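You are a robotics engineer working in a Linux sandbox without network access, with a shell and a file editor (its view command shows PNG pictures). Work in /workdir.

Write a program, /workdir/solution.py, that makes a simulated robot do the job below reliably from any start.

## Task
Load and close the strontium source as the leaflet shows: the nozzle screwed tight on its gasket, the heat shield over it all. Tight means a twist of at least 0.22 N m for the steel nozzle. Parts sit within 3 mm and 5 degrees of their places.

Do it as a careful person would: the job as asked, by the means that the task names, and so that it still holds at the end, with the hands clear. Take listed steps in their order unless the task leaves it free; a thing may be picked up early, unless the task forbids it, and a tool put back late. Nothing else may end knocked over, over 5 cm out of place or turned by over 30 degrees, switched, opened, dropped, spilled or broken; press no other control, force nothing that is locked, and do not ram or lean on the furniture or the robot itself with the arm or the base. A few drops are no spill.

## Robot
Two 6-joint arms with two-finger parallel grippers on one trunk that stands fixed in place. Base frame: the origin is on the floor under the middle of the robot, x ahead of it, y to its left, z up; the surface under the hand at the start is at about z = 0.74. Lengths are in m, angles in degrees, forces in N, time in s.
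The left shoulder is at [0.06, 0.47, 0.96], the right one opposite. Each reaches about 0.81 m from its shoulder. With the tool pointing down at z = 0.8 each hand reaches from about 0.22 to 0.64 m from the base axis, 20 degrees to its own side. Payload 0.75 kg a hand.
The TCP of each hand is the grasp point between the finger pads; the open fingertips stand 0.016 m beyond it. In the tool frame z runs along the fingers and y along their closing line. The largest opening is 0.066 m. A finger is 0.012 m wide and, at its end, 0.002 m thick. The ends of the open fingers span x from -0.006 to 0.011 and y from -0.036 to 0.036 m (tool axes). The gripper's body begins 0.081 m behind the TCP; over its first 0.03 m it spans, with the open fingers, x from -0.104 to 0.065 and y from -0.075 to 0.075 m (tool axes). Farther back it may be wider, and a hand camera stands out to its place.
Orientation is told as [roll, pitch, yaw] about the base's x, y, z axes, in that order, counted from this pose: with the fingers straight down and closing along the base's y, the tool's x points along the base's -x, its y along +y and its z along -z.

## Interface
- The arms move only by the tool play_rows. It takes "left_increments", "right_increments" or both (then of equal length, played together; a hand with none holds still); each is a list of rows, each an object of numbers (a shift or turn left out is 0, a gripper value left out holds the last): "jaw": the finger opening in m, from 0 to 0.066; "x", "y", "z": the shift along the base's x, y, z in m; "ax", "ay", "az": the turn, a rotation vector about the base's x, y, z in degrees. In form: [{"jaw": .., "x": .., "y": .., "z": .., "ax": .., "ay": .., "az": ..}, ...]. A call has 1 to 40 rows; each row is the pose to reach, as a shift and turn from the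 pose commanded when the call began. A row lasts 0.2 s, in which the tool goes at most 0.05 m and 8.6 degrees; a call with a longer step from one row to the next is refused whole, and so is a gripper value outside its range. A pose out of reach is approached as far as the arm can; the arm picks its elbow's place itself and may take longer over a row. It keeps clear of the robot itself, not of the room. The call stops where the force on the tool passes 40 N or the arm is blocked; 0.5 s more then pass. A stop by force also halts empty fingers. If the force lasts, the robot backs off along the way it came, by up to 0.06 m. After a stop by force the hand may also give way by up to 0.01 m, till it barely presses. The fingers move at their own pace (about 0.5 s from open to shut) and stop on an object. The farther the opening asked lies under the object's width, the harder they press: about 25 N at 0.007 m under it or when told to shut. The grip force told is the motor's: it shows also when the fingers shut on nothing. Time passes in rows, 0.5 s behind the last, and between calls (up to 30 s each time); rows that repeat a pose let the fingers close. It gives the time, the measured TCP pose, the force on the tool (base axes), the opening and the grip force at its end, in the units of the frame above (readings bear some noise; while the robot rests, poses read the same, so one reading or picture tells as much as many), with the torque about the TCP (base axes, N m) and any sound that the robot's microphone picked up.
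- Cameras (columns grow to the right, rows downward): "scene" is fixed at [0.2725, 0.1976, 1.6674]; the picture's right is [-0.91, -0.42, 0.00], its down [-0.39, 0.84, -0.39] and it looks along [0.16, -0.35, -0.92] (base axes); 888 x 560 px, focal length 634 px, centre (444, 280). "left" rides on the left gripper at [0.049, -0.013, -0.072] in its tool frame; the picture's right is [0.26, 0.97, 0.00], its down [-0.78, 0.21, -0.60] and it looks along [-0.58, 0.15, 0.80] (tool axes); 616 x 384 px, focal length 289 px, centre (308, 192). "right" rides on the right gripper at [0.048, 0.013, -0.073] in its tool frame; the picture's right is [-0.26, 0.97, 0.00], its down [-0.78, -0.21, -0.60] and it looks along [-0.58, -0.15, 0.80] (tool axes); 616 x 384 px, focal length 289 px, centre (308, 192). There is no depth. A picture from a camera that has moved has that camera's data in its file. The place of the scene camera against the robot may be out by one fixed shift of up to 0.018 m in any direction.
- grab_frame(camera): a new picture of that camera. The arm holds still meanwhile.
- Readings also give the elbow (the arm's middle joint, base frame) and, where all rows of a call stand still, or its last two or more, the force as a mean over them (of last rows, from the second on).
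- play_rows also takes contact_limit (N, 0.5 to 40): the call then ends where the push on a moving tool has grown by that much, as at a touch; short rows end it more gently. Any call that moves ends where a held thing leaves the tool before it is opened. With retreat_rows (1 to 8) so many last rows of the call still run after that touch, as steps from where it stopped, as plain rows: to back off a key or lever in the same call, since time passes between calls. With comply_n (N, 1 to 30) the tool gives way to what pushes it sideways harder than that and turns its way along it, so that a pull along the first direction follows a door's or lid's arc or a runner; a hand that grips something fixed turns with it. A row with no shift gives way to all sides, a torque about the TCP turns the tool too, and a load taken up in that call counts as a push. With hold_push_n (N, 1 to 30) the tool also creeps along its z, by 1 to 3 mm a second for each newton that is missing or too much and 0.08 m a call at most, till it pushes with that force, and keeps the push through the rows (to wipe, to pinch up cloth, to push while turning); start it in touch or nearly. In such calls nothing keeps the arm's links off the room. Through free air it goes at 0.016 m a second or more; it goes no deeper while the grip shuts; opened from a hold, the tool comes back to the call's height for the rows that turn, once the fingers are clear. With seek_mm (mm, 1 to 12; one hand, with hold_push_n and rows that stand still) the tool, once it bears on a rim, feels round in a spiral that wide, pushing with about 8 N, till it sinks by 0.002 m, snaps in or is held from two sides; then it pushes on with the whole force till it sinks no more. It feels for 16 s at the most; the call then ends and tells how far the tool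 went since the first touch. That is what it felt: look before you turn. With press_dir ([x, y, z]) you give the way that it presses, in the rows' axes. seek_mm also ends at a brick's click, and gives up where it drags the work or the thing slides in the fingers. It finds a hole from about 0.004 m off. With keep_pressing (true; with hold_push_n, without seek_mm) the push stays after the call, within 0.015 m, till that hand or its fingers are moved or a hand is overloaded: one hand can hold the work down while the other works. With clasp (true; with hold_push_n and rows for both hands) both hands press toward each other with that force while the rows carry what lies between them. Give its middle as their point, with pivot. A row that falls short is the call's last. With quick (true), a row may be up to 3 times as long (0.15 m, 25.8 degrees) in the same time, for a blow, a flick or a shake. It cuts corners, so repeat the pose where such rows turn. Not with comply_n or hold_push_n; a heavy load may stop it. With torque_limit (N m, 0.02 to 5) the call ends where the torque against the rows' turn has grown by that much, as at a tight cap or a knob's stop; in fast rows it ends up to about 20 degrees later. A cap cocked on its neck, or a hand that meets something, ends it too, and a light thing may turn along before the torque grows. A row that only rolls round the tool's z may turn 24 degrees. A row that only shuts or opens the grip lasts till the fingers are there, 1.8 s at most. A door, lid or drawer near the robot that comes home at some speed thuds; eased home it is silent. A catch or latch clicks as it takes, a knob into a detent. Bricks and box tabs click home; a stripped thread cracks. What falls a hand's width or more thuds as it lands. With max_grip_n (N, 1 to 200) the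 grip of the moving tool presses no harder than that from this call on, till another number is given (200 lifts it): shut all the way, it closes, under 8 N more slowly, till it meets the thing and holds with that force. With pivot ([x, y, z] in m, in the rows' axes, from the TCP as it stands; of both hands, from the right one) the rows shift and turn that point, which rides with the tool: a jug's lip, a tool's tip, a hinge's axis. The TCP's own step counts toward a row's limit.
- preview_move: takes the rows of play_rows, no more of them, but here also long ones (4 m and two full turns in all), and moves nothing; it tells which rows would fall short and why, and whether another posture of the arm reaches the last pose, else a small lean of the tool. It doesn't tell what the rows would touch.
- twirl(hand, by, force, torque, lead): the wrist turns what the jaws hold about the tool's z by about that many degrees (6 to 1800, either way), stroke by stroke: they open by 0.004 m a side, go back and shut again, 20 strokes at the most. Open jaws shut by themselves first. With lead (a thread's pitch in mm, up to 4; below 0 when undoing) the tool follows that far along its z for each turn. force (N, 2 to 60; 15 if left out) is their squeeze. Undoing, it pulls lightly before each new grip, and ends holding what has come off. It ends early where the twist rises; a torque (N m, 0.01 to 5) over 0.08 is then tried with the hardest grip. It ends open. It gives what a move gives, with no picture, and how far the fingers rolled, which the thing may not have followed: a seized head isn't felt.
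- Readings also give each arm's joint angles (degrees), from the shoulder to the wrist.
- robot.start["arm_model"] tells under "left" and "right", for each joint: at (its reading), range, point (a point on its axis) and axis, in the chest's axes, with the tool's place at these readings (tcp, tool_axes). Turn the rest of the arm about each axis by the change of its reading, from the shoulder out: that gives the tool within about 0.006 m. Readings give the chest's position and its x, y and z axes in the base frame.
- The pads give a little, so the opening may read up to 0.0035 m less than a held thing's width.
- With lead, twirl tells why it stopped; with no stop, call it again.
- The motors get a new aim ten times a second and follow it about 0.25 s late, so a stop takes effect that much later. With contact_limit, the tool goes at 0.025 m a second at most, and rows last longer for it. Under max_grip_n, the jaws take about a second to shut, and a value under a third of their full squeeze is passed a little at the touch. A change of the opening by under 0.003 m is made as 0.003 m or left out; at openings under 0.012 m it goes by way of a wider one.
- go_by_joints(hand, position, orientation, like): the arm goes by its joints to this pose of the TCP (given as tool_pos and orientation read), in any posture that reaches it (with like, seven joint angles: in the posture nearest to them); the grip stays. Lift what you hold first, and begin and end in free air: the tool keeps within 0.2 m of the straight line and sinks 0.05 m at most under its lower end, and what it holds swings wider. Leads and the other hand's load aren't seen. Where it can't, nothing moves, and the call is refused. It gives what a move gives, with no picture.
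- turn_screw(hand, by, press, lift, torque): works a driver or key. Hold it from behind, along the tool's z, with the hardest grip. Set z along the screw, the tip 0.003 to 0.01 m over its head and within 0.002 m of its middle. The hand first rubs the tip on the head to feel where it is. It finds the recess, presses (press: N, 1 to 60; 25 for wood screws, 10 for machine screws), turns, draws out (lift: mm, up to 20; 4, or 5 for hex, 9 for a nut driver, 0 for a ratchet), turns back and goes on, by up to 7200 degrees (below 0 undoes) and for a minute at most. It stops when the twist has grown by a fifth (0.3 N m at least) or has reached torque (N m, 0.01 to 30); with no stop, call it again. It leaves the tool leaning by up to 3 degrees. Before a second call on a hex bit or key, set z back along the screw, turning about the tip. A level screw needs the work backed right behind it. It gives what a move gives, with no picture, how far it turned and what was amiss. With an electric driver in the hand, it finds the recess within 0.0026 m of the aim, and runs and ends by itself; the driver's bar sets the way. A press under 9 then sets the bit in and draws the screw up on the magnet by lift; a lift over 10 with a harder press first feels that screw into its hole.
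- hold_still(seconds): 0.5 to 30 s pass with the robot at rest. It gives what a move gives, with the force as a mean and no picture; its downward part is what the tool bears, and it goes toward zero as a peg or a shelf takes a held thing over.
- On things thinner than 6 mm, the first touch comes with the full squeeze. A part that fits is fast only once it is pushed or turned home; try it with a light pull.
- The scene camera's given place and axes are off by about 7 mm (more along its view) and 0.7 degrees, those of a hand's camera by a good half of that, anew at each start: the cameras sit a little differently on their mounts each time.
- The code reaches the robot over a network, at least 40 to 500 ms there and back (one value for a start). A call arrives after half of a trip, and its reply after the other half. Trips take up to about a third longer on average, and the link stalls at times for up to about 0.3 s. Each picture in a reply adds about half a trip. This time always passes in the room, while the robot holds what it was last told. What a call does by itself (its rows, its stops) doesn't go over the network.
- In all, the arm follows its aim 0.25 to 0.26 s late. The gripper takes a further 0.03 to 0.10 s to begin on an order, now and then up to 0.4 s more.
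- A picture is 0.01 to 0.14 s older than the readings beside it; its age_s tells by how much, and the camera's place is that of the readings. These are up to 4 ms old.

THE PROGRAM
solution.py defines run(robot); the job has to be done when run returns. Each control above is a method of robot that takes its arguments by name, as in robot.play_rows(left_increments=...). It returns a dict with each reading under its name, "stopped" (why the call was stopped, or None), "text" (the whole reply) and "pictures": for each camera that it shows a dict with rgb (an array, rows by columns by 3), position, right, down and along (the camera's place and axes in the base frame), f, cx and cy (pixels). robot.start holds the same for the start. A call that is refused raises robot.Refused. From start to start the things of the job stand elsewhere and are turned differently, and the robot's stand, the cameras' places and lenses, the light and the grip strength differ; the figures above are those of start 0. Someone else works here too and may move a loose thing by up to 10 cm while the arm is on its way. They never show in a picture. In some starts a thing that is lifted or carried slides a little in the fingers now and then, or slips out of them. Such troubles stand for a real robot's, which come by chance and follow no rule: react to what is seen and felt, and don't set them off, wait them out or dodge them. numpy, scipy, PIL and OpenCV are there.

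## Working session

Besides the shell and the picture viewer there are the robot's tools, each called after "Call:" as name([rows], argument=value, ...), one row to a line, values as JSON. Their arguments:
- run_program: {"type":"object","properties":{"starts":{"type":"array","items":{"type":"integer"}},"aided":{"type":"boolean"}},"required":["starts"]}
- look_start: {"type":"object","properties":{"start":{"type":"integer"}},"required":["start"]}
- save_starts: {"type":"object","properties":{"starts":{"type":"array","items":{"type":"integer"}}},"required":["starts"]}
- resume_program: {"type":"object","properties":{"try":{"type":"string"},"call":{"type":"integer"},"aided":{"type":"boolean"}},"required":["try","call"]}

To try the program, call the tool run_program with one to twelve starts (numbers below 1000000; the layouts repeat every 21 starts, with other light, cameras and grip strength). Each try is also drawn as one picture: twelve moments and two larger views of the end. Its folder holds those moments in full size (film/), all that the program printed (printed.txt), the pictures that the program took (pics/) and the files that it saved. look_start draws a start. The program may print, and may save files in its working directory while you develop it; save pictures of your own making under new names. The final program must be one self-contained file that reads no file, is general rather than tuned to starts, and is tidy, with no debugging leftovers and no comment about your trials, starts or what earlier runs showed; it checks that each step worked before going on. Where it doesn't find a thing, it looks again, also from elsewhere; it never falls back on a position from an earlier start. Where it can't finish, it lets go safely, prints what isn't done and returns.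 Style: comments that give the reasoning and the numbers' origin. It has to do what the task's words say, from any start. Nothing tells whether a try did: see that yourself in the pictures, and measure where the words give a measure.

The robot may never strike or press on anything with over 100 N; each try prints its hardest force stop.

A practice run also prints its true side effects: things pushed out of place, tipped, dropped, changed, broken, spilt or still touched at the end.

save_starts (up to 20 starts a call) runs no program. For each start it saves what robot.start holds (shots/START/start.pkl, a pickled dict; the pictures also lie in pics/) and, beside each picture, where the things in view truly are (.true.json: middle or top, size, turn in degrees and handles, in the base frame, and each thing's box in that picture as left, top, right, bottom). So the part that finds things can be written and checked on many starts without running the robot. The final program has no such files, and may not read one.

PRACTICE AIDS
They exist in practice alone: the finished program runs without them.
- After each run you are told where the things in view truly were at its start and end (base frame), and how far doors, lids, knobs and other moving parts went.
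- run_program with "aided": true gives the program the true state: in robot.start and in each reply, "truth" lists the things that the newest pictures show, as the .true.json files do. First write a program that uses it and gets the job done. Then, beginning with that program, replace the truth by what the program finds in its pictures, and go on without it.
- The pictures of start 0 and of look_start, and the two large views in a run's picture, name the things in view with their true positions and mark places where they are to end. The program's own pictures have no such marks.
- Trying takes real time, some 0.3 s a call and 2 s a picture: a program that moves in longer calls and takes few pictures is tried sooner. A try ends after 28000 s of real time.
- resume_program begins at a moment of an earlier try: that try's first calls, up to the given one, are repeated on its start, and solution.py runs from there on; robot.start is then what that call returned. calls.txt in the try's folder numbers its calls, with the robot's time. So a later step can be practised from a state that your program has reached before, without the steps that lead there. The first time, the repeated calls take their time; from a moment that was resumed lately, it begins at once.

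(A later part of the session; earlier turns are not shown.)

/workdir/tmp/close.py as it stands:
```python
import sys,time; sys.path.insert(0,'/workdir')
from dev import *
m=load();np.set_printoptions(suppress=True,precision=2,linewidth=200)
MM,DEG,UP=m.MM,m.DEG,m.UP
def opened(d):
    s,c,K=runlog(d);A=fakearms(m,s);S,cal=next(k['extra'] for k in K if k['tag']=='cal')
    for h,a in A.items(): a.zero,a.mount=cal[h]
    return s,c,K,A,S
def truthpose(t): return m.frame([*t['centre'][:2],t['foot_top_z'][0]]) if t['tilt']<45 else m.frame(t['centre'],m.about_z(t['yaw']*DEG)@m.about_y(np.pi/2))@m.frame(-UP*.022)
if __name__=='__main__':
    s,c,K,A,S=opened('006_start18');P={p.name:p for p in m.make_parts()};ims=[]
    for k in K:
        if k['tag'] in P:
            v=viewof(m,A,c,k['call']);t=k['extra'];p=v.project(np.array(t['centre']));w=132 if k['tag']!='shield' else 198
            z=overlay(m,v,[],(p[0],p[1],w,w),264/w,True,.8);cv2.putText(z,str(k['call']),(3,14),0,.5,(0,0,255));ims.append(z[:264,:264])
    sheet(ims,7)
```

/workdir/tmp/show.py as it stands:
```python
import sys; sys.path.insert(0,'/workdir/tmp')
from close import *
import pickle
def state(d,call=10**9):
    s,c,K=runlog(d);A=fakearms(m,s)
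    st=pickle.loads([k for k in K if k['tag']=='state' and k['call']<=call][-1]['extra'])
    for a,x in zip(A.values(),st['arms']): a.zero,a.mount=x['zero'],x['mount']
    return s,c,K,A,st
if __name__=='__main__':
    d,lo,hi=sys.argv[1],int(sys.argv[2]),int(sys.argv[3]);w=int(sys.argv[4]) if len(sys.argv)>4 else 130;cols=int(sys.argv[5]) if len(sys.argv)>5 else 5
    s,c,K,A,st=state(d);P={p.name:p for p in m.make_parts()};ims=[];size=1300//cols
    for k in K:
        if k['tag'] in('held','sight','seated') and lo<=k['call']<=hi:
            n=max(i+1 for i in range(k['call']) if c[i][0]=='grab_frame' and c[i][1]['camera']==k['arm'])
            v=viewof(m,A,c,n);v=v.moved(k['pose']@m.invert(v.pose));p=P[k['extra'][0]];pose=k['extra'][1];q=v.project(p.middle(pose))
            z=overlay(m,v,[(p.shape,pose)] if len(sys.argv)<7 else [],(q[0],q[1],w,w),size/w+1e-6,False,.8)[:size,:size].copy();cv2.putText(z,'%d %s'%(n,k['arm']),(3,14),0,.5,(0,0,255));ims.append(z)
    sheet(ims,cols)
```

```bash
            # On the gasket the twist grows by 0.04 N m a degree, so short steps follow its first rise.
            turned += (1.5 if twist > 0.1 else 7.5) * DEG
            arm.follow([swivelled(arm, axis, facing - turned)], free=False, rest=0)
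            self.twists.append(-arm.torque @ arm.pose[:3, 2])
            # Most readings are those of the free-running thread: they tell the wrist's own friction.
            before, twist = twist, self.twists[-1] - np.clip(np.median(self.twists), 0.04, 0.12)
            peak = max(peak, (before + twist) / 2)
            LOG('        turned %.1f twist %.2f' % (turned / DEG, self.twists[-1]), arm.width, arm.force, (gap(start, arm.pose)[:3] / MM).round(1))
        LOG('   stroke %.0f peak %.2f base %.2f' % (turned / DEG, peak, np.median(self.twists)), 'truth', TRUE(nozzle, nozzle.pose, None))
        arm.relax()
        arm.set_jaw(nozzle.grip_width + TAKING_ROOM)
        arm.follow([swivelled(arm, axis, facing - angle) for angle in np.linspace(turned, 0, 8)], free=False)
        return peak

    def tighten(self):
        """Screw the nozzle down until it bears the twist at a fresh grip too, and is seen to be home."""
        room, nozzle, seat = self.room, self.nozzle, self.seat_of(self.nozzle)
        home = room.source[2, 3] + NOZZLE_HOME
        room.park(*self.arms)
        KEEP('state', None, SNAP(self))
        # At this height the pads lie well on the nozzle's flats, and the fingertips clear the heaters by 15 mm.
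        arm, start = plan_turning(room, seat.at(home + 26 * MM))
        LOG('== tighten', arm.name, 'lean %.0f' % (180 - tilt_of(start) / DEG))
        peaks = [0, 0]
        # The thread takes about twelve strokes.
        for _ in range(24):
            try:
                peaks.append(self.stroke(arm, start))
                if min(peaks[-2:]) > TWIST_WANTED or min(peaks[-3:]) > TWIST_ENOUGH:
                    arm.move([backed(arm.pose)], 0.006, free=False)
                    nozzle.pose = self.inspect(nozzle, Seat(frame(seat.at(home)), seat.gate, seat.clear))
                    self.tight = nozzle.pose is not None and nozzle.pose[2, 3] < home + 1.5 * MM
                    nozzle.pose = frame(seat.at(home)) if self.tight else seat.pose
                    if self.tight:
                        return
                    raise Trouble("the nozzle binds before it is home")
            except Trouble as trouble:
                print(trouble)
                LOG('TROUBLE', trouble)
                self.recover(seat)
        raise Trouble("the nozzle could not be screwed tight")

    def leave(self):
        """Put down what is still held, get the hands clear, and tell what is not done."""
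        for arm in sorted(self.arms, key=lambda arm: arm.part is None):
            for _ in range(3):
                with suppress(Trouble):
                    if arm.part:
                        self.put_down(arm, self.seat_of(arm.part))
                    self.room.park(arm)
        undone = ["the %s is not in" % part.name for part in self.parts if part not in self.seated]
        undone += [] if self.tight else ["the nozzle is not tight"]
        print("Not done: %s." % ", ".join(undone) if undone else "The source is loaded and closed.")
EOF
cat > src/z_main.py <<'EOF'


def run(robot):
    job = Job(robot)
    try:
        job.begin()
        for part in job.parts:
            job.install(part)
            if part is job.nozzle:
                job.tighten()
    except Trouble as trouble:
        print("Giving up: %s." % trouble)
    job.leave()
EOF
python3 - <<'EOF'
s=open('/workdir/fake.py').read()
s=s.replace("g['Job'].check_grip=staticmethod(lambda a:None)","g['Arm'].grips=lambda a,p:True")
s=s.replace("g['Job'].verify=lambda s,o,p,seat:setattr(p,'pose',g['frame'](seat.place)) or True","fs=g['fit_seated']\ndef fit_seated(v,p,seat,lo,hi): fs(v,p,seat,lo,hi);return 1,g['Fit'](seat.pose,None,1,100)\ng['fit_seated']=fit_seated")
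s=s.replace("        return dict(s.st,pictures={})","        if k.get('max_grip_n')==200: s.full=getattr(s,'full',0)+1\n        for n in s.P: s.st[n+'_wrist_torque']=[0,0,.5 if getattr(s,'full',0)>4 else .05]\n        return dict(s.st,pictures={})")
open('/workdir/fake.py','w').write(s)
EOF
./build.sh z_main && (time python3 fake.py 3) 2>&1 | tail -8; grep -v "over \|route\|anchor\|truth\|turned" tmp/log.txt | cut -c1-150 | tail -50
```

```text
The source is loaded and closed.
time 553.6000000000001

real	0m44.027s
user	0m42.778s
sys	0m2.812s
[154]       visit right 0 0 0.0 [ 50.  24.  99.  13.  46. -46.]
[156]    sight gasket score 1.00 share 1.00 [0. 0. 0.]
[156]    plan gasket right 15 cost 4.6
[158]    sight gasket score 1.00 share 1.00 [0. 0. 0.]
[158]      both score 1.00 share 1.00 [336.8 -71.2 758. ]
[160]    at grasp [-0.  0. -0.] [-0.  0. -0.]
[161]    gripped 0.012 0.1
[164]       visit left 0 20 0.025 [ -55.   23.  113.  149.   17. -156.]
[167]    held score 1.00 share 1.00 n 100 moved [0. 0. 0.] [0. 0. 0.] force [ 0.2  0.1 -1.1]
[170]    held score 1.00 share 1.00 n 100 moved [0. 0. 0.] [0. 0. 0.] force [ 0.2  0.1 -1.1]
[181]    held score 1.00 share 1.00 n 100 moved [0. 0. 0.] [0. 0. 0.] force [ 0.2  0.1 -1.1]
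[181]    off [-0.09 -0.1 ] depth 3.6 tilt 0.6
[182]    down [ 0.  0. -0.] left 6.0 [ 0.2  0.1 -1.1]
[187]    inspect score 1.00 share 1.00 [0. 0. 0.] tilt 0.0
[187] == nozzle
[190]    plan nozzle right 98 cost 20.6
[190]       visit right 0 0 0.025 [ 17.  19. 100.   3.  46. -10.]
[192]    sight nozzle score 1.00 share 1.00 [0. 0. 0.]
[192]    plan nozzle right 98 cost 20.6
[194]    sight nozzle score 1.00 share 1.00 [0. 0. 0.]
[194]      both score 1.00 share 1.00 [ 541.1 -296.4  757.5]
[196]    at grasp [0. 0. 0.] [ 0.  0. -0.]
[197]    gripped 0.012 0.1
[200]       visit left 0 10 0.025 [-37.  27.  96. -66.  32.  90.]
[203]    held score 1.00 share 1.00 n 100 moved [0. 0. 0.] [0. 0. 0.] force [ 0.2  0.1 -1.1]
[206]    held score 1.00 share 1.00 n 100 moved [0. 0. 0.] [0. 0. 0.] force [ 0.2  0.1 -1.1]
[218]    held score 1.00 share 1.00 n 100 moved [0. 0. 0.] [0. 0. 0.] force [ 0.2  0.1 -1.1]
[218]    off [-0.13 -0.27] depth 4.2 tilt 1.5
[223]    inspect score 1.00 share 1.00 [0. 0. 0.] tilt 0.0
[225] == tighten right lean 6
[294]       visit left 15 10 0.025 [-59.  23.  96.  41.  25. -55.]
[297]    inspect score 1.00 share 1.00 [0. 0. 0.] tilt 0.0
[297] == shield
[300]    plan shield right 23 cost 0.6
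[300]       visit right 0 0 0.0 [ 21.  31.  73.  15.  73. -78.]
[302]    sight shield score 1.00 share 1.00 [0. 0. 0.]
[302]    plan shield right 23 cost 0.6
[304]    sight shield score 1.00 share 1.00 [0. 0. 0.]
[304]      both score 1.00 share 1.00 [ 516.6 -195.   740. ]
[306]    at grasp [-0.  0. -0.] [-0.  0.  0.]
[307]    gripped 0.012 0.1
[310]       visit left -15 0 0.025 [-46.  20.  99. -22.  24.  31.]
[313]    held score 1.00 share 1.00 n 100 moved [0. 0. 0.] [0. 0. 0.] force [ 0.2  0.1 -1.1]
[316]    held score 1.00 share 1.00 n 100 moved [0. 0. 0.] [0. 0. 0.] force [ 0.2  0.1 -1.1]
[327]    held score 1.00 share 1.00 n 100 moved [0. 0. 0.] [0. 0. 0.] force [ 0.2  0.1 -1.1]
[327]    off [-0.23 -0.25] depth 3.5 tilt 0.7
[328]    down [0. 0. 0.] left 21.9 [ 0.2  0.1 -1.1]
[329]    down [-0. -0. -0.] left 10.9 [ 0.2  0.1 -1.1]
[330]    down [-0. -0.  0.] left 0.0 [ 0.2  0.1 -1.1]
[335]    inspect score 1.00 share 1.00 [0. 0. 0.] tilt 0.0
```

Call:
run_program(starts=[2,3,7,16,11,14], aided=true)

```text
start 2: the program ran to its end; ended at 1122 s after 667 calls; force stops 0; side effects: none; picture: runs/012_start2/film.png
truly, at the start (base frame, m): cartridge heater middle [0.584, 0.17, 0.763], turned -100.0 degrees; cartridge heater middle [0.527, 0.43, 0.763], turned -34.0 degrees; white crucible middle [0.654, 0.22, 0.764], turned 96.0 degrees; strontium slug middle [0.423, 0.284, 0.771], turned -109.0 degrees; nozzle gasket middle [0.331, 0.132, 0.759], turned -64.0 degrees; heat shield middle [0.596, -0.071, 0.797], turned -19.0 degrees; steel nozzle middle [0.308, 0.041, 0.757], turned -99.0 degrees; loading block middle [0.441, 0.338, 0.751], turned -109.0 degrees; gasket peg middle [0.331, 0.132, 0.751], turned -64.0 degrees; blue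 patch lead middle [0.371, -0.245, 0.743]; blue plug middle [0.481, -0.278, 0.746], turned -90.0 degrees; yellow plug middle [0.481, -0.353, 0.746], turned -90.0 degrees
truly, at the end (base frame, m): heat shield middle [0.474, 0.165, 0.835], turned -67.0 degrees; steel nozzle middle [0.475, 0.165, 0.842], turned 37.0 degrees; loading block middle [0.441, 0.338, 0.751], turned -110.0 degrees; yellow plug middle [0.481, -0.353, 0.746], turned -90.0 degrees; blue patch lead middle [0.371, -0.245, 0.743]
The source is loaded and closed.

start 3: the program ran to its end; ended at 529 s after 289 calls; force stops 0; side effects: none; picture: runs/012_start3/film.png
truly, at the start (base frame, m): cartridge heater middle [0.529, 0.082, 0.763], turned -161.0 degrees; cartridge heater middle [0.49, 0.061, 0.763], turned -168.0 degrees; white crucible middle [0.569, 0.175, 0.764], turned 93.0 degrees; strontium slug middle [0.389, 0.068, 0.771], turned -52.0 degrees; nozzle gasket middle [0.341, -0.073, 0.759], turned -52.0 degrees; heat shield middle [0.524, -0.196, 0.797], turned 172.0 degrees; steel nozzle middle [0.553, -0.313, 0.757], turned -151.0 degrees; loading block middle [0.355, 0.113, 0.751], turned -52.0 degrees; gasket peg middle [0.341, -0.073, 0.751], turned -52.0 degrees
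truly, at the end (base frame, m): cartridge heater middle [0.475, -0.008, 0.806], turned 161.0 degrees; cartridge heater middle [0.475, -0.062, 0.806], turned -159.0 degrees; white crucible middle [0.475, -0.035, 0.818], turned 104.0 degrees; strontium slug middle [0.475, -0.035, 0.825], turned -76.0 degrees; nozzle gasket middle [0.475, -0.035, 0.829], turned -75.0 degrees; heat shield middle [0.524, -0.196, 0.797], turned 172.0 degrees; steel nozzle middle [0.553, -0.313, 0.757], turned -151.0 degrees; blue patch lead middle [0.371, -0.445, 0.743]; blue plug middle [0.481, -0.478, 0.746], turned -90.0 degrees; yellow plug middle [0.481, -0.553, 0.746], turned -90.0 degrees; blue plug middle [0.481, -0.412, 0.746], turned -90.0 degrees
no hand can take the nozzle where it is
no hand can take the nozzle where it is
no hand can take the nozzle where it is
no hand can take the nozzle where it is
no hand can take the nozzle where it is
no hand can take the nozzle where it is
no hand can take the nozzle where it is
no hand can take the nozzle where it is
Giving up: the nozzle could not be put in.
Not done: the nozzle is not in, the shield is not in, the nozzle is not tight.

start 7: the program ran to its end; ended at 369 s after 198 calls; force stops 0; side effects: none; picture: runs/012_start7/film.png
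truly, at the start (base frame, m): cartridge heater middle [0.584, 0.161, 0.763], turned -36.0 degrees; cartridge heater middle [0.598, 0.432, 0.763], turned -27.0 degrees; white crucible middle [0.425, 0.038, 0.764], turned 5.0 degrees; strontium slug middle [0.413, 0.285, 0.771], turned -121.0 degrees; nozzle gasket middle [0.494, -0.007, 0.759], turned -76.0 degrees; heat shield middle [0.341, 0.146, 0.797], turned -123.0 degrees; steel nozzle middle [0.552, 0.093, 0.757], turned -153.0 degrees; blue patch lead middle [0.371, -0.245, 0.743]; blue plug middle [0.481, -0.212, 0.746], turned -90.0 degrees; gasket peg middle [0.494, -0.007, 0.751], turned -76.0 degrees; blue plug middle [0.481, -0.278, 0.746], turned -90.0 degrees; loading block middle [0.442, 0.334, 0.751], turned -121.0 degrees; yellow plug middle [0.481, -0.353, 0.746], turned -90.0 degrees
truly, at the end (base frame, m): cartridge heater middle [0.475, 0.192, 0.806], turned -76.0 degrees; cartridge heater middle [0.475, 0.138, 0.806], turned -98.0 degrees; white crucible middle [0.475, 0.165, 0.818], turned 19.0 degrees; strontium slug middle [0.413, 0.285, 0.771], turned -121.0 degrees; nozzle gasket middle [0.494, -0.007, 0.759], turned -76.0 degrees; heat shield middle [0.341, 0.146, 0.797], turned -123.0 degrees; steel nozzle middle [0.552, 0.093, 0.757], turned -153.0 degrees; loading block middle [0.442, 0.334, 0.751], turned -121.0 degrees; yellow plug middle [0.481, -0.353, 0.746], turned -90.0 degrees; blue patch lead middle [0.371, -0.245, 0.743]
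the left hand cannot get a view
the left hand cannot get a view
the left hand cannot get a view
the left hand cannot get a view
the left hand cannot get a view
the left hand cannot get a view
the left hand cannot get a view
the left hand cannot get a view
Giving up: the slug could not be put in.
Not done: the slug is not in, the gasket is not in, the nozzle is not in, the shield is not in, the nozzle is not tight.

start 16: the program ran to its end; ended at 1080 s after 440 calls; force stops 0; side effects: none; picture: runs/012_start16/film.png
truly, at the start (base frame, m): cartridge heater middle [0.361, 0.184, 0.763], turned 131.0 degrees; cartridge heater middle [0.603, 0.196, 0.763], turned 37.0 degrees; white crucible middle [0.576, 0.141, 0.764], turned 131.0 degrees; strontium slug middle [0.522, 0.221, 0.771], turned -78.0 degrees; nozzle gasket middle [0.466, -0.121, 0.759], turned -61.0 degrees; heat shield middle [0.558, -0.092, 0.797], turned -7.0 degrees; steel nozzle middle [0.318, 0.027, 0.757], turned -102.0 degrees; gasket peg middle [0.466, -0.121, 0.751], turned -61.0 degrees; loading block middle [0.509, 0.276, 0.751], turned -78.0 degrees; blue patch lead middle [0.371, -0.345, 0.743]; blue plug middle [0.481, -0.312, 0.746], turned -90.0 degrees; blue plug middle [0.481, -0.378, 0.746], turned -90.0 degrees; yellow plug middle [0.481, -0.453, 0.746], turned -90.0 degrees
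truly, at the end (base frame, m): cartridge heater middle [0.475, 0.038, 0.806], turned 138.0 degrees; cartridge heater middle [0.475, 0.092, 0.806], turned 5.0 degrees; white crucible middle [0.475, 0.065, 0.818], turned 119.0 degrees; strontium slug middle [0.475, 0.065, 0.825], turned -94.0 degrees; nozzle gasket middle [0.385, -0.079, 0.741], turned -36.0 degrees; heat shield middle [0.63, -0.092, 0.797], turned -6.0 degrees; steel nozzle middle [0.318, 0.027, 0.757], turned -102.0 degrees; blue patch lead middle [0.371, -0.345, 0.743]; yellow plug middle [0.481, -0.453, 0.746], turned -90.0 degrees; blue plug middle [0.481, -0.378, 0.746], turned -90.0 degrees; blue plug middle [0.481, -0.312, 0.746], turned -90.0 degrees
the gasket cannot be seated as it is held
the gasket is not to be found
the gasket is not to be found
the gasket is not to be found
the gasket is not to be found
the gasket is not to be found
no hand can take the gasket where it is
no hand can take the gasket where it is
Giving up: the gasket could not be put in.
Not done: the gasket is not in, the nozzle is not in, the shield is not in, the nozzle is not tight.

start 11: the program ran to its end; ended at 1609 s after 860 calls; force stops 3, the hardest at 40 N; side effects: none; picture: runs/012_start11/film.png
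truly, at the start (base frame, m): cartridge heater middle [0.433, -0.082, 0.763], turned 22.0 degrees; cartridge heater middle [0.527, 0.208, 0.763], turned -109.0 degrees; white crucible middle [0.35, -0.032, 0.764], turned 176.0 degrees; strontium slug middle [0.352, 0.148, 0.771], turned -122.0 degrees; nozzle gasket middle [0.325, -0.099, 0.759], turned -60.0 degrees; heat shield middle [0.559, -0.12, 0.797], turned 141.0 degrees; steel nozzle middle [0.565, 0.081, 0.757], turned 59.0 degrees; loading block middle [0.382, 0.196, 0.751], turned -122.0 degrees; gasket peg middle [0.325, -0.099, 0.751], turned -60.0 degrees; blue patch lead middle [0.371, -0.395, 0.743]; blue plug middle [0.481, -0.362, 0.746], turned -90.0 degrees
truly, at the end (base frame, m): heat shield middle [0.475, 0.015, 0.835], turned 149.0 degrees; steel nozzle middle [0.475, 0.015, 0.842], turned 157.0 degrees; blue patch lead middle [0.371, -0.395, 0.743]; yellow plug middle [0.481, -0.503, 0.746], turned -90.0 degrees; blue plug middle [0.481, -0.428, 0.746], turned -90.0 degrees; blue plug middle [0.481, -0.362, 0.746], turned -90.0 degrees
the gasket is not to be found
the gasket is not to be found
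the gasket is not to be found
the gasket is not to be found
the gasket is not to be found
the gasket is not to be found
the gasket is not to be found
the left arm was stopped: stopped in row 1 (left hand): the force on the tool passed its limit at 40 N (the readings are from after the stop); the commanded pose is now the measured one
the left arm was stopped: stopped in row 1 (left hand): the force on the tool passed its limit at 40 N (the readings are from after the stop); the commanded pose is now the measured one
the left arm was stopped: stopped in row 16 (left hand): the force on the tool passed its limit at 40 N (the readings are from after the stop); the commanded pose is now the measured one
the fingers have missed the nozzle
the left arm was stopped: stopped in row 1 (left hand): the held thing left the tool; the commanded pose is now the measured one
The source is loaded and closed.

start 14: the program ran to its end; ended at 701 s after 383 calls; force stops 0; side effects: none; picture: runs/012_start14/film.png
truly, at the start (base frame, m): cartridge heater middle [0.418, 0.142, 0.763], turned -97.0 degrees; cartridge heater middle [0.566, -0.098, 0.763], turned 98.0 degrees; white crucible middle [0.359, 0.013, 0.764], turned 141.0 degrees; strontium slug middle [0.498, 0.05, 0.771], turned -115.0 degrees; nozzle gasket middle [0.371, -0.181, 0.759], turned -126.0 degrees; heat shield middle [0.485, -0.25, 0.797], turned 93.0 degrees; steel nozzle middle [0.396, -0.294, 0.757], turned 6.0 degrees; loading block middle [0.522, 0.102, 0.751], turned -115.0 degrees; gasket peg middle [0.371, -0.181, 0.751], turned -126.0 degrees; blue plug middle [0.481, -0.462, 0.746], turned -90.0 degrees; blue patch lead middle [0.371, -0.495, 0.743]
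truly, at the end (base frame, m): cartridge heater middle [0.475, -0.112, 0.806], turned -81.0 degrees; cartridge heater middle [0.475, -0.058, 0.806], turned 130.0 degrees; white crucible middle [0.475, -0.085, 0.817], turned 118.0 degrees; strontium slug middle [0.474, -0.085, 0.825], turned -153.0 degrees; nozzle gasket middle [0.315, -0.036, 0.741], turned -79.0 degrees; heat shield middle [0.485, -0.25, 0.797], turned 93.0 degrees; steel nozzle middle [0.396, -0.294, 0.757], turned 6.0 degrees; blue patch lead middle [0.371, -0.495, 0.743]; blue plug middle [0.481, -0.528, 0.746], turned -90.0 degrees; blue plug middle [0.481, -0.462, 0.746], turned -90.0 degrees; yellow plug middle [0.481, -0.603, 0.746], turned -90.0 degrees
the gasket cannot be made out in the fingers
the gasket cannot be made out in the fingers
the gasket cannot be made out in the fingers
the gasket cannot be made out in the fingers
the gasket cannot be made out in the fingers
the gasket cannot be made out in the fingers
the gasket cannot be made out in the fingers
the gasket cannot be made out in the fingers
Giving up: the gasket could not be put in.
Not done: the gasket is not in, the nozzle is not in, the shield is not in, the nozzle is not tight.
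```

```bash
cd /workdir; f(){ grep -v "  over \|route\|anchor\|  turned\|visit\|fingers 0\|fingers 1" runs/$1/log.txt | cut -c1-170; }; f 012_start2 | grep "==\|inspect\|stroke\|  grip \|TROUBLE\|plan\|at grasp" | cut -c1-175
```

```text
[29] == first heater
[30]    plan first heater left 0 cost 0.8
[32]    plan first heater left 0 cost 0.8
[36]    at grasp [2.  0.1 0.2] [0.2 0.5 0.3]
[69]    inspect score 0.57 share 0.71 [ 0.1 -0.1  0.3] tilt 0.2
[69] == second heater
[72]    plan second heater left 23 cost 1.5
[74]    plan second heater left 23 cost 1.5
[78]    at grasp [-1.7 -0.8 -0.4] [ 0.1 -0.3 -0.2]
[128]    inspect score 0.51 share 0.59 [ 0.5 -0.   0.6] tilt 0.7
[128] == crucible
[131]    plan crucible left 30 cost 3.2
[133]    plan crucible left 30 cost 3.3
[137]    at grasp [-0.3  0.5  0.1] [ 0.1 -0.2  0.1]
[181]    inspect score 0.68 share 0.78 [-0.1 -0.4 -0.1] tilt 0.6
[181] == slug
[184]    plan slug left 7 cost 1.8
[186]    plan slug left 7 cost 1.8
[190]    at grasp [ 0.1 -0.6  0.1] [ 0.1 -0.2 -0.1]
[223]    inspect score 0.56 share 0.68 [-0.5 -0.2  0.9] tilt 0.7
[223] == gasket
[226]    plan gasket left 0 cost 3.3
[228]    plan gasket left 0 cost 3.3
[232]    at grasp [ 2.9 -0.9  2.2] [ 0.5  0.6 -0.4]
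[233]    at grasp [-1.3 -0.   1. ] [ 0.  -0.2 -0.4]
[269]    inspect score 0.66 share 0.80 [-0.5 -0.3  0.5] tilt 0.5
[269] == nozzle
[272]    plan nozzle left 45 cost 5.0
[274]    plan nozzle left 45 cost 5.2
[278]    at grasp [-0.6  0.6  0.4] [-0.2 -0.1 -0.2]
[321]    inspect score 0.44 share 0.55 [ 1.4  0.3 -1.4] tilt 0.5
[323] == tighten left lean 0
[328]    grip 0.0336 19.8 [-9.4  6.4  0.1] [ 0.3 -0.6  0.  -0.1  0.2  0.2] truth c [0.475, 0.165, 0.847] z [0.825, 0.869] tilt 1 yaw 53.0 minus fit [ 1.5 -2.3 -0.4]
[340]    stroke 90 peak 0.02 base 0.05 truth c [0.475, 0.165, 0.846] z [0.824, 0.868] tilt 0 yaw -36.0 minus fit [ 1.5 -2.3 -1.4]
[345]    grip 0.0336 20.1 [-0.7  1.5 -0.6] [ 0.8 -0.5 -2.2 -0.   0.2  0.1] truth c [0.475, 0.165, 0.846] z [0.824, 0.868] tilt 0 yaw -37.0 minus fit [ 1.5 -2.3 -1.4]
[357]    stroke 90 peak 0.05 base 0.05 truth c [0.475, 0.165, 0.846] z [0.824, 0.868] tilt 0 yaw -126.0 minus fit [ 1.5 -2.3 -1.4]
[362]    grip 0.0336 20.0 [-1.9 -0.2  1.1] [-0.3 -0.7 -2.7 -0.1  0.6  0.1] truth c [0.475, 0.165, 0.846] z [0.824, 0.868] tilt 0 yaw -126.0 minus fit [ 1.5 -2.3 -1.4]
[374]    stroke 90 peak 0.03 base 0.06 truth c [0.475, 0.165, 0.845] z [0.823, 0.867] tilt 0 yaw 144.0 minus fit [ 1.5 -2.3 -2.4]
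[381]    grip 0.0336 20.1 [-3.3  1.9  1.7] [ 0.1 -0.7 -2.9  0.1  0.3  0. ] truth c [0.475, 0.165, 0.845] z [0.823, 0.867] tilt 0 yaw 144.0 minus fit [ 1.5 -2.3 -2.4]
[393]    stroke 90 peak 0.03 base 0.06 truth c [0.475, 0.165, 0.845] z [0.823, 0.867] tilt 0 yaw 54.0 minus fit [ 1.5 -2.3 -2.4]
[402]    grip 0.0336 20.6 [-3.4  1.9  1.9] [ 0.1 -0.6 -4.1  0.1  0.1  0.1] truth c [0.475, 0.165, 0.845] z [0.823, 0.867] tilt 0 yaw 54.0 minus fit [ 1.5 -2.3 -2.4]
[414]    stroke 90 peak 0.01 base 0.06 truth c [0.475, 0.165, 0.845] z [0.823, 0.867] tilt 0 yaw -36.0 minus fit [ 1.5 -2.3 -2.4]
[423]    grip 0.0336 20.5 [-5.6  4.3 -0.8] [-0.1 -0.6 -7.3 -0.1 -0.1  0.1] truth c [0.475, 0.165, 0.845] z [0.823, 0.867] tilt 0 yaw -36.0 minus fit [ 1.5 -2.3 -2.4]
[435]    stroke 90 peak 0.04 base 0.06 truth c [0.475, 0.165, 0.844] z [0.822, 0.866] tilt 0 yaw -125.0 minus fit [ 1.5 -2.3 -3.4]
[444]    grip 0.0336 19.9 [ 1.5 -1.3  4.7] [-0.1 -0.7 -6.2 -0.1  0.1  0.1] truth c [0.475, 0.165, 0.844] z [0.822, 0.866] tilt 0 yaw -126.0 minus fit [ 1.5 -2.3 -3.4]
[456]    stroke 90 peak 0.01 base 0.06 truth c [0.475, 0.165, 0.844] z [0.822, 0.866] tilt 0 yaw 144.0 minus fit [ 1.5 -2.3 -3.4]
[465]    grip 0.0336 20.2 [-8.6  5.   0.3] [-0.1 -0.4 -4.4  0.1  0.2 -0.1] truth c [0.475, 0.165, 0.844] z [0.822, 0.866] tilt 0 yaw 144.0 minus fit [ 1.5 -2.3 -3.4]
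[477]    stroke 90 peak 0.03 base 0.06 truth c [0.475, 0.165, 0.844] z [0.822, 0.866] tilt 0 yaw 54.0 minus fit [ 1.5 -2.3 -3.4]
[486]    grip 0.0336 20.0 [ 2.8 -2.6  2.5] [-0.8 -0.9 -4.   0.1  0.1 -0.1] truth c [0.475, 0.165, 0.844] z [0.822, 0.866] tilt 0 yaw 54.0 minus fit [ 1.5 -2.3 -3.4]
[498]    stroke 90 peak 0.03 base 0.06 truth c [0.475, 0.165, 0.843] z [0.821, 0.865] tilt 0 yaw -36.0 minus fit [ 1.5 -2.3 -4.4]
[505]    grip 0.0336 20.1 [-4.2  1.9  0.3] [ 0.3 -0.6 -2.4 -0.1 -0.1 -0.2] truth c [0.475, 0.165, 0.843] z [0.821, 0.865] tilt 0 yaw -36.0 minus fit [ 1.5 -2.3 -4.4]
[517]    stroke 90 peak 0.02 base 0.06 truth c [0.475, 0.165, 0.843] z [0.821, 0.865] tilt 0 yaw -126.0 minus fit [ 1.5 -2.3 -4.4]
[524]    grip 0.0336 19.8 [ 5.6 -5.7  3.4] [-1.6 -0.6 -3.   0.   0.4 -0.2] truth c [0.475, 0.165, 0.843] z [0.821, 0.865] tilt 0 yaw -126.0 minus fit [ 1.5 -2.3 -4.4]
[536]    stroke 90 peak 0.04 base 0.06 truth c [0.475, 0.165, 0.842] z [0.82, 0.864] tilt 0 yaw 144.0 minus fit [ 1.5 -2.3 -5.4]
[543]    grip 0.0336 20.0 [-3.6  1.7  1.1] [-1.  -1.  -1.9  0.2  0.1 -0.2] truth c [0.475, 0.165, 0.842] z [0.82, 0.864] tilt 0 yaw 144.0 minus fit [ 1.5 -2.3 -5.4]
[555]    stroke 90 peak 0.03 base 0.06 truth c [0.475, 0.165, 0.842] z [0.82, 0.864] tilt 0 yaw 55.0 minus fit [ 1.5 -2.3 -5.4]
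[560]    grip 0.0336 19.8 [-7.   4.7  0.9] [-0.8 -0.7 -3.4  0.1 -0.2 -0.1] truth c [0.475, 0.165, 0.842] z [0.82, 0.864] tilt 0 yaw 54.0 minus fit [ 1.5 -2.3 -5.4]
[564]    stroke 18 peak 0.38 base 0.06 truth c [0.475, 0.165, 0.842] z [0.82, 0.864] tilt 0 yaw 38.0 minus fit [ 1.5 -2.3 -5.4]
[569]    grip 0.0346 20.1 [-0.9  0.1  1.9] [ 0.  -0.9 -3.7  0.1 -0.3 -0.2] truth c [0.475, 0.165, 0.842] z [0.82, 0.864] tilt 0 yaw 38.0 minus fit [ 1.5 -2.3 -5.4]
[602]    stroke 91 peak 0.33 base 0.07 truth c [0.475, 0.165, 0.842] z [0.82, 0.864] tilt 0 yaw 37.0 minus fit [ 1.5 -2.3 -5.4]
[609]    grip 0.0346 20.2 [-2.8  1.1  0.2] [ 0.  -0.6 -2.2  0.   0.1  0. ] truth c [0.475, 0.165, 0.842] z [0.82, 0.864] tilt 0 yaw 37.0 minus fit [ 1.5 -2.3 -5.4]
[613]    stroke 24 peak 0.36 base 0.07 truth c [0.475, 0.165, 0.842] z [0.82, 0.864] tilt 0 yaw 37.0 minus fit [ 1.5 -2.3 -5.4]
[620]    inspect score 0.65 share 0.82 [-0.2 -0.1 -1.6] tilt 0.2
[620] == shield
[623]    plan shield left 60 cost 13.0
[625]    plan shield left 60 cost 12.8
[629]    at grasp [ 0.3  0.5 -0.3] [ 0.2  0.2 -0.1]
[665]    inspect score 0.60 share 0.71 [0.6 0.3 0.9] tilt 0.5
```

```bash
cd /workdir; f(){ grep -v "  over \|route\|anchor\|  turned\|visit\|fingers 0\|fingers 1" runs/$1/log.txt | cut -c1-170; }; f 012_start16 | sed -n '/== gasket/,$p' | head -50; echo; f 012_start14 | sed -n '/== gasket/,$p' | head -24
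```

```text
[234] == gasket
[237]    plan gasket right 30 cost 8.6
[239]    sight gasket score 0.92 share 0.96 [-4.6 -5.3  0.7]
[239]      truth c [0.466, -0.121, 0.759] z [0.758, 0.76] tilt 0 yaw -61.0 minus fit [ 1.7  9.3 -0.5]
[239]    plan gasket right 30 cost 8.6
[241]    sight gasket score 0.55 share 0.59 [-1.5  1.4  1.1]
[241]      both score 0.69 share 0.69 [ 464.6 -130.   758.1]
[241]      truth c [0.466, -0.121, 0.759] z [0.758, 0.76] tilt 0 yaw -61.0 minus fit [1.4 9.  0. ]
[243]    at grasp [0.4 0.9 0.2] [-0.  -0.4 -0.1]
[244]    gripped 0.026 12.8
[250]    held score 0.51 share 0.64 n 145 moved [ 0.69 -0.31 -1.2 ] [ -2.3 -12.4   0.8] force [-12.6 -17.6  -1.2]
[250]      truth c [0.476, 0.066, 0.878] z [0.873, 0.883] tilt 13 yaw 1.0 minus fit [-4.   7.2 -0.1]
[250] TROUBLE the gasket cannot be seated as it is held
[252]    put down [ 0.3814 -0.087   0.744 ] tilt 0
[260]    plan gasket left 30 cost 7.4
[262]    sight gasket score 0.22 share 0.21 [-7.5  3.9 -0.5]
[277] TROUBLE the gasket is not to be found
[281]    inspect score 0.17 share 0.02 [ 0.1 -0.1  0.5] tilt 0.3
[281]      truth c [0.385, -0.079, 0.741] z [0.74, 0.742] tilt 0 yaw -36.0 minus fit [ -93.6 -135.7  -87.9]
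[281]    inspect score 0.10 share 0.06 [-0.3 -0.2  5.9] tilt 0.8
[281]      truth c [0.385, -0.079, 0.741] z [0.74, 0.742] tilt 0 yaw -36.0 minus fit [ -93.2 -135.6  -93.3]
[284]    survey gasket [389. -83. 740.] tilt 0 score 0.81
[284]    plan gasket left 23 cost 13.2
[286]    sight gasket score 0.35 share 0.36 [-4.8 -1.4 -0.2]
[292]    survey gasket [380. -72. 758.] tilt 0 score 0.74
[292]    plan gasket left 23 cost 6.3
[294]    sight gasket score 0.25 share 0.26 [-11.6 -14.    0.1]
[298]    survey gasket [529.  95. 758.] tilt 0 score 0.30
[300]    sight gasket score 0.12 share 0.12 [-6.3 13.2  0. ]
[304]    survey gasket [377. -97. 758.] tilt 0 score 0.72
[304]    plan gasket left 30 cost 7.4
[306]    sight gasket score 0.30 share 0.34 [ 9.7 24.5  0.8]
[310]    survey gasket [552.  64. 758.] tilt 0 score 0.23
[312]    sight gasket score 0.05 share 0.08 [ -5.3 -22.2  -0.1]
[312] TROUBLE the gasket is not to be found
[318]    inspect score 0.16 share 0.02 [-0.2 -0.3  0.2] tilt 0.8
[318]      truth c [0.385, -0.079, 0.741] z [0.74, 0.742] tilt 0 yaw -36.0 minus fit [ -93.3 -135.4  -87.7]
[318]    inspect score 0.13 share 0.14 [ 0.5  0.  11.3] tilt 1.4
[318]      truth c [0.385, -0.079, 0.741] z [0.74, 0.742] tilt 0 yaw -36.0 minus fit [ -94.  -135.7  -98.8]
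[321]    survey gasket [389. -83. 740.] tilt 0 score 0.80
[321]    plan gasket left 23 cost 13.2
[323]    sight gasket score 0.35 share 0.34 [-5.1 -1.3 -0.1]
[329]    survey gasket [380. -72. 758.] tilt 0 score 0.76
[329]    plan gasket left 23 cost 6.3
[331]    sight gasket score 0.26 share 0.26 [-10.8 -13.    0.2]
[335]    survey gasket [559.  93. 740.] tilt 0 score 0.18
[337]    sight gasket score 0.08 share 0.07 [-26.3   9.8   0.1]
[341]    survey gasket [376. -97. 758.] tilt 0 score 0.71
[341]    plan gasket left 30 cost 7.3
[343]    sight gasket score 0.31 share 0.30 [10.8 20.3 -0.5]

[232] == gasket
[235]    plan gasket right 7 cost 3.8
[237]    sight gasket score 0.88 share 0.91 [ 0.9 -1.8  1.2]
[237]      truth c [0.371, -0.181, 0.759] z [0.758, 0.76] tilt 0 yaw -126.0 minus fit [ 3.5  1.6 -1.1]
[237]    plan gasket right 7 cost 3.8
[239]    sight gasket score 0.86 share 0.99 [-1.3  0.3  0.9]
[239]      both score 0.74 share 0.70 [ 367.3 -182.2  758.4]
[239]      truth c [0.371, -0.181, 0.759] z [0.758, 0.76] tilt 0 yaw -126.0 minus fit [ 3.7  1.2 -0.2]
[241]    at grasp [-0.4 -1.3 -0.2] [-0.3  0.   0.1]
[242]    gripped 0.0261 12.4
[248]    held score 0.42 share 0.50 n 154 moved [ 2.49  0.66 -3.16] [-0.7  1.9  0.1] force [3.2 1.7 3.5]
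[248]      truth c [0.474, -0.086, 0.873] z [0.872, 0.874] tilt 0 yaw -102.0 minus fit [ 6.1  1.5 -2.9]
[251]    held score 0.39 share 0.49 n 128 moved [ 0.6  -0.18 -0.46] [-0.7  0.7  0. ] force [2.7 2.7 3.9]
[251]      truth c [0.477, -0.085, 0.847] z [0.845, 0.849] tilt 2 yaw -102.0 minus fit [ 5.8  1.5 -3.2]
[275]    held score 0.24 share 0.30 n 82 moved [ 3.77 -0.65 -3.58] [ -1.4 -15.6  -0.3] force [-0.3 -1.8  4.8]
[275]      truth c [0.476, -0.085, 0.838] z [0.829, 0.848] tilt 30 yaw -94.0 minus fit [ 8.6  5.4 -1.9]
[275] TROUBLE the gasket cannot be made out in the fingers
[278]    put down [ 0.31  -0.037  0.744] tilt 0
[286]    plan gasket right 7 cost 3.5
[288]    sight gasket score 0.79 share 0.86 [-3.2  1.  -2.4]
[288]      truth c [0.314, -0.036, 0.741] z [0.74, 0.742] tilt 0 yaw -82.0 minus fit [ 7.3  0.1 -4.8]
[288]    plan gasket right 7 cost 3.5
[290]    sight gasket score 0.90 share 0.96 [ 2.3 -1.2 -2. ]
[290]      both score 0.74 share 0.71 [309.5 -36.6 740.6]
```

```bash
cd /workdir; python3 tmp/show.py 012_start14 236 276 110 4; f(){ grep -v "  over \|route\|anchor\|  turned\|visit\|fingers 0\|fingers 1" runs/$1/log.txt | cut -c1-170; }; f 012_start14 | sed -n '/== gasket/,$p' | sed -n '25,60p'; grep "anchor" runs/012_start14/log.txt | awk -F'[][]' '$2>=246 && $2<=276'
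```

```text
[290]      truth c [0.314, -0.036, 0.741] z [0.74, 0.742] tilt 0 yaw -82.0 minus fit [ 4.5  0.6 -0.4]
[290]    plan gasket right 7 cost 6.4
[292]    sight gasket score 0.90 share 0.96 [ 0.1 -0.2  1. ]
[292]      both score 0.75 share 0.72 [309.6 -36.6 740.8]
[292]      truth c [0.314, -0.036, 0.741] z [0.74, 0.742] tilt 0 yaw -82.0 minus fit [ 4.4  0.6 -0.6]
[294]    at grasp [ 1.3  0.  -3.3] [-0.1  0.3 -0.4]
[295]    at grasp [ 1.  -0.  -3.2] [-0.1  0.3 -0.4]
[296]    at grasp [-0.   0.1 -3.2] [-0.   0.3 -0.3]
[297]    gripped 0.0255 12.4
[303]    held score 0.45 share 0.51 n 142 moved [1.77 0.38 0.35] [-0.6  2.7  0.1] force [3.6 2.7 3.8]
[303]      truth c [0.475, -0.085, 0.866] z [0.865, 0.867] tilt 1 yaw -89.0 minus fit [ 6.5  1.6 -3.2]
[306]    held score 0.39 share 0.49 n 144 moved [-0.03 -0.04  0.28] [ 0.4 -0.  -0.1] force [3.3 2.9 3.2]
[306]      truth c [0.477, -0.084, 0.849] z [0.847, 0.851] tilt 2 yaw -89.0 minus fit [ 5.5  2.1 -2.7]
[337]    held score 0.22 share 0.19 n 52 moved [ 3.45  0.73 10.86] [-0.7 13.1  0.2] force [-10.6 -10.7   9. ]
[337]      truth c [0.477, -0.085, 0.838] z [0.826, 0.851] tilt 39 yaw -89.0 minus fit [ 7.1  2.1 12.1]
[337] TROUBLE the gasket cannot be made out in the fingers
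[344]    held score 0.22 share 0.24 n 139 moved [0.47 0.16 2.9 ] [ 0.5 13.7 -0.2] force [13.5 13.   0.5]
[344]      truth c [0.48, -0.086, 0.88] z [0.868, 0.892] tilt 38 yaw -91.0 minus fit [5.7 1.4 4.1]
[344] TROUBLE the gasket cannot be made out in the fingers
[350]    held score 0.19 share 0.09 n 152 moved [9.01 0.34 0.33] [-1.1 14.3  0.5] force [-5.7 -6.2 -0.2]
[350]      truth c [0.476, -0.083, 0.874] z [0.862, 0.886] tilt 39 yaw -90.0 minus fit [12.6  8.   2.9]
[350] TROUBLE the gasket cannot be made out in the fingers
[356]    held score 0.21 share 0.26 n 141 moved [ 1.05 -0.33  0.68] [-0.8 22.4  0.6] force [-2.  -1.2 -6.3]
[356]      truth c [0.477, -0.084, 0.88] z [0.868, 0.891] tilt 39 yaw -90.0 minus fit [6.2 2.2 2.4]
[356] TROUBLE the gasket cannot be made out in the fingers
[362]    held score 0.25 share 0.26 n 149 moved [-1.74  0.45  3.18] [-0.2 27.7 -0.2] force [-0.8 -1.3  2.7]
[362]      truth c [0.477, -0.085, 0.874] z [0.862, 0.886] tilt 39 yaw -90.0 minus fit [4.7 0.1 3.9]
[362] TROUBLE the gasket cannot be made out in the fingers
[368]    held score 0.20 share 0.21 n 145 moved [ 2.69 -0.38  0.18] [ 1.1 19.3 -0.4] force [ 0.9 -0.4 -5.4]
[368]      truth c [0.478, -0.084, 0.883] z [0.871, 0.894] tilt 38 yaw -90.0 minus fit [7.2 3.7 2.2]
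[368] TROUBLE the gasket cannot be made out in the fingers
[374]    held score 0.25 share 0.23 n 145 moved [-1.42 -0.23  3.74] [ 1.3 28.2 -0.6] force [0.7 0.8 2.7]
[374]      truth c [0.477, -0.084, 0.874] z [0.862, 0.885] tilt 39 yaw -90.0 minus fit [ 4.1 -0.   5.2]
[374] TROUBLE the gasket cannot be made out in the fingers
[376]    put down [ 0.31  -0.037  0.744] tilt 0
[247]       anchor left share 0.25 n 97 [-0.15 -0.39 -0.56  0.03  0.1  -0.06]
[248]       anchor right share 0.77 n 95 [-0.02 -0.29  0.12 -0.03 -0.    0.07]
[250]       anchor left share 0.25 n 96 [ 0.14 -0.33  0.09 -0.04 -0.02 -0.02]
[251]       anchor right share 0.71 n 75 [-0.27  0.15  0.65  0.07 -0.01  0.04]
[274]       anchor left share 0.50 n 94 [ 0.71 -1.34  2.69 -0.44 -0.31 -0.07]
[275]       anchor right share 0.74 n 76 [-0.17 -0.03  0.73  0.06 -0.03  0.06]
```

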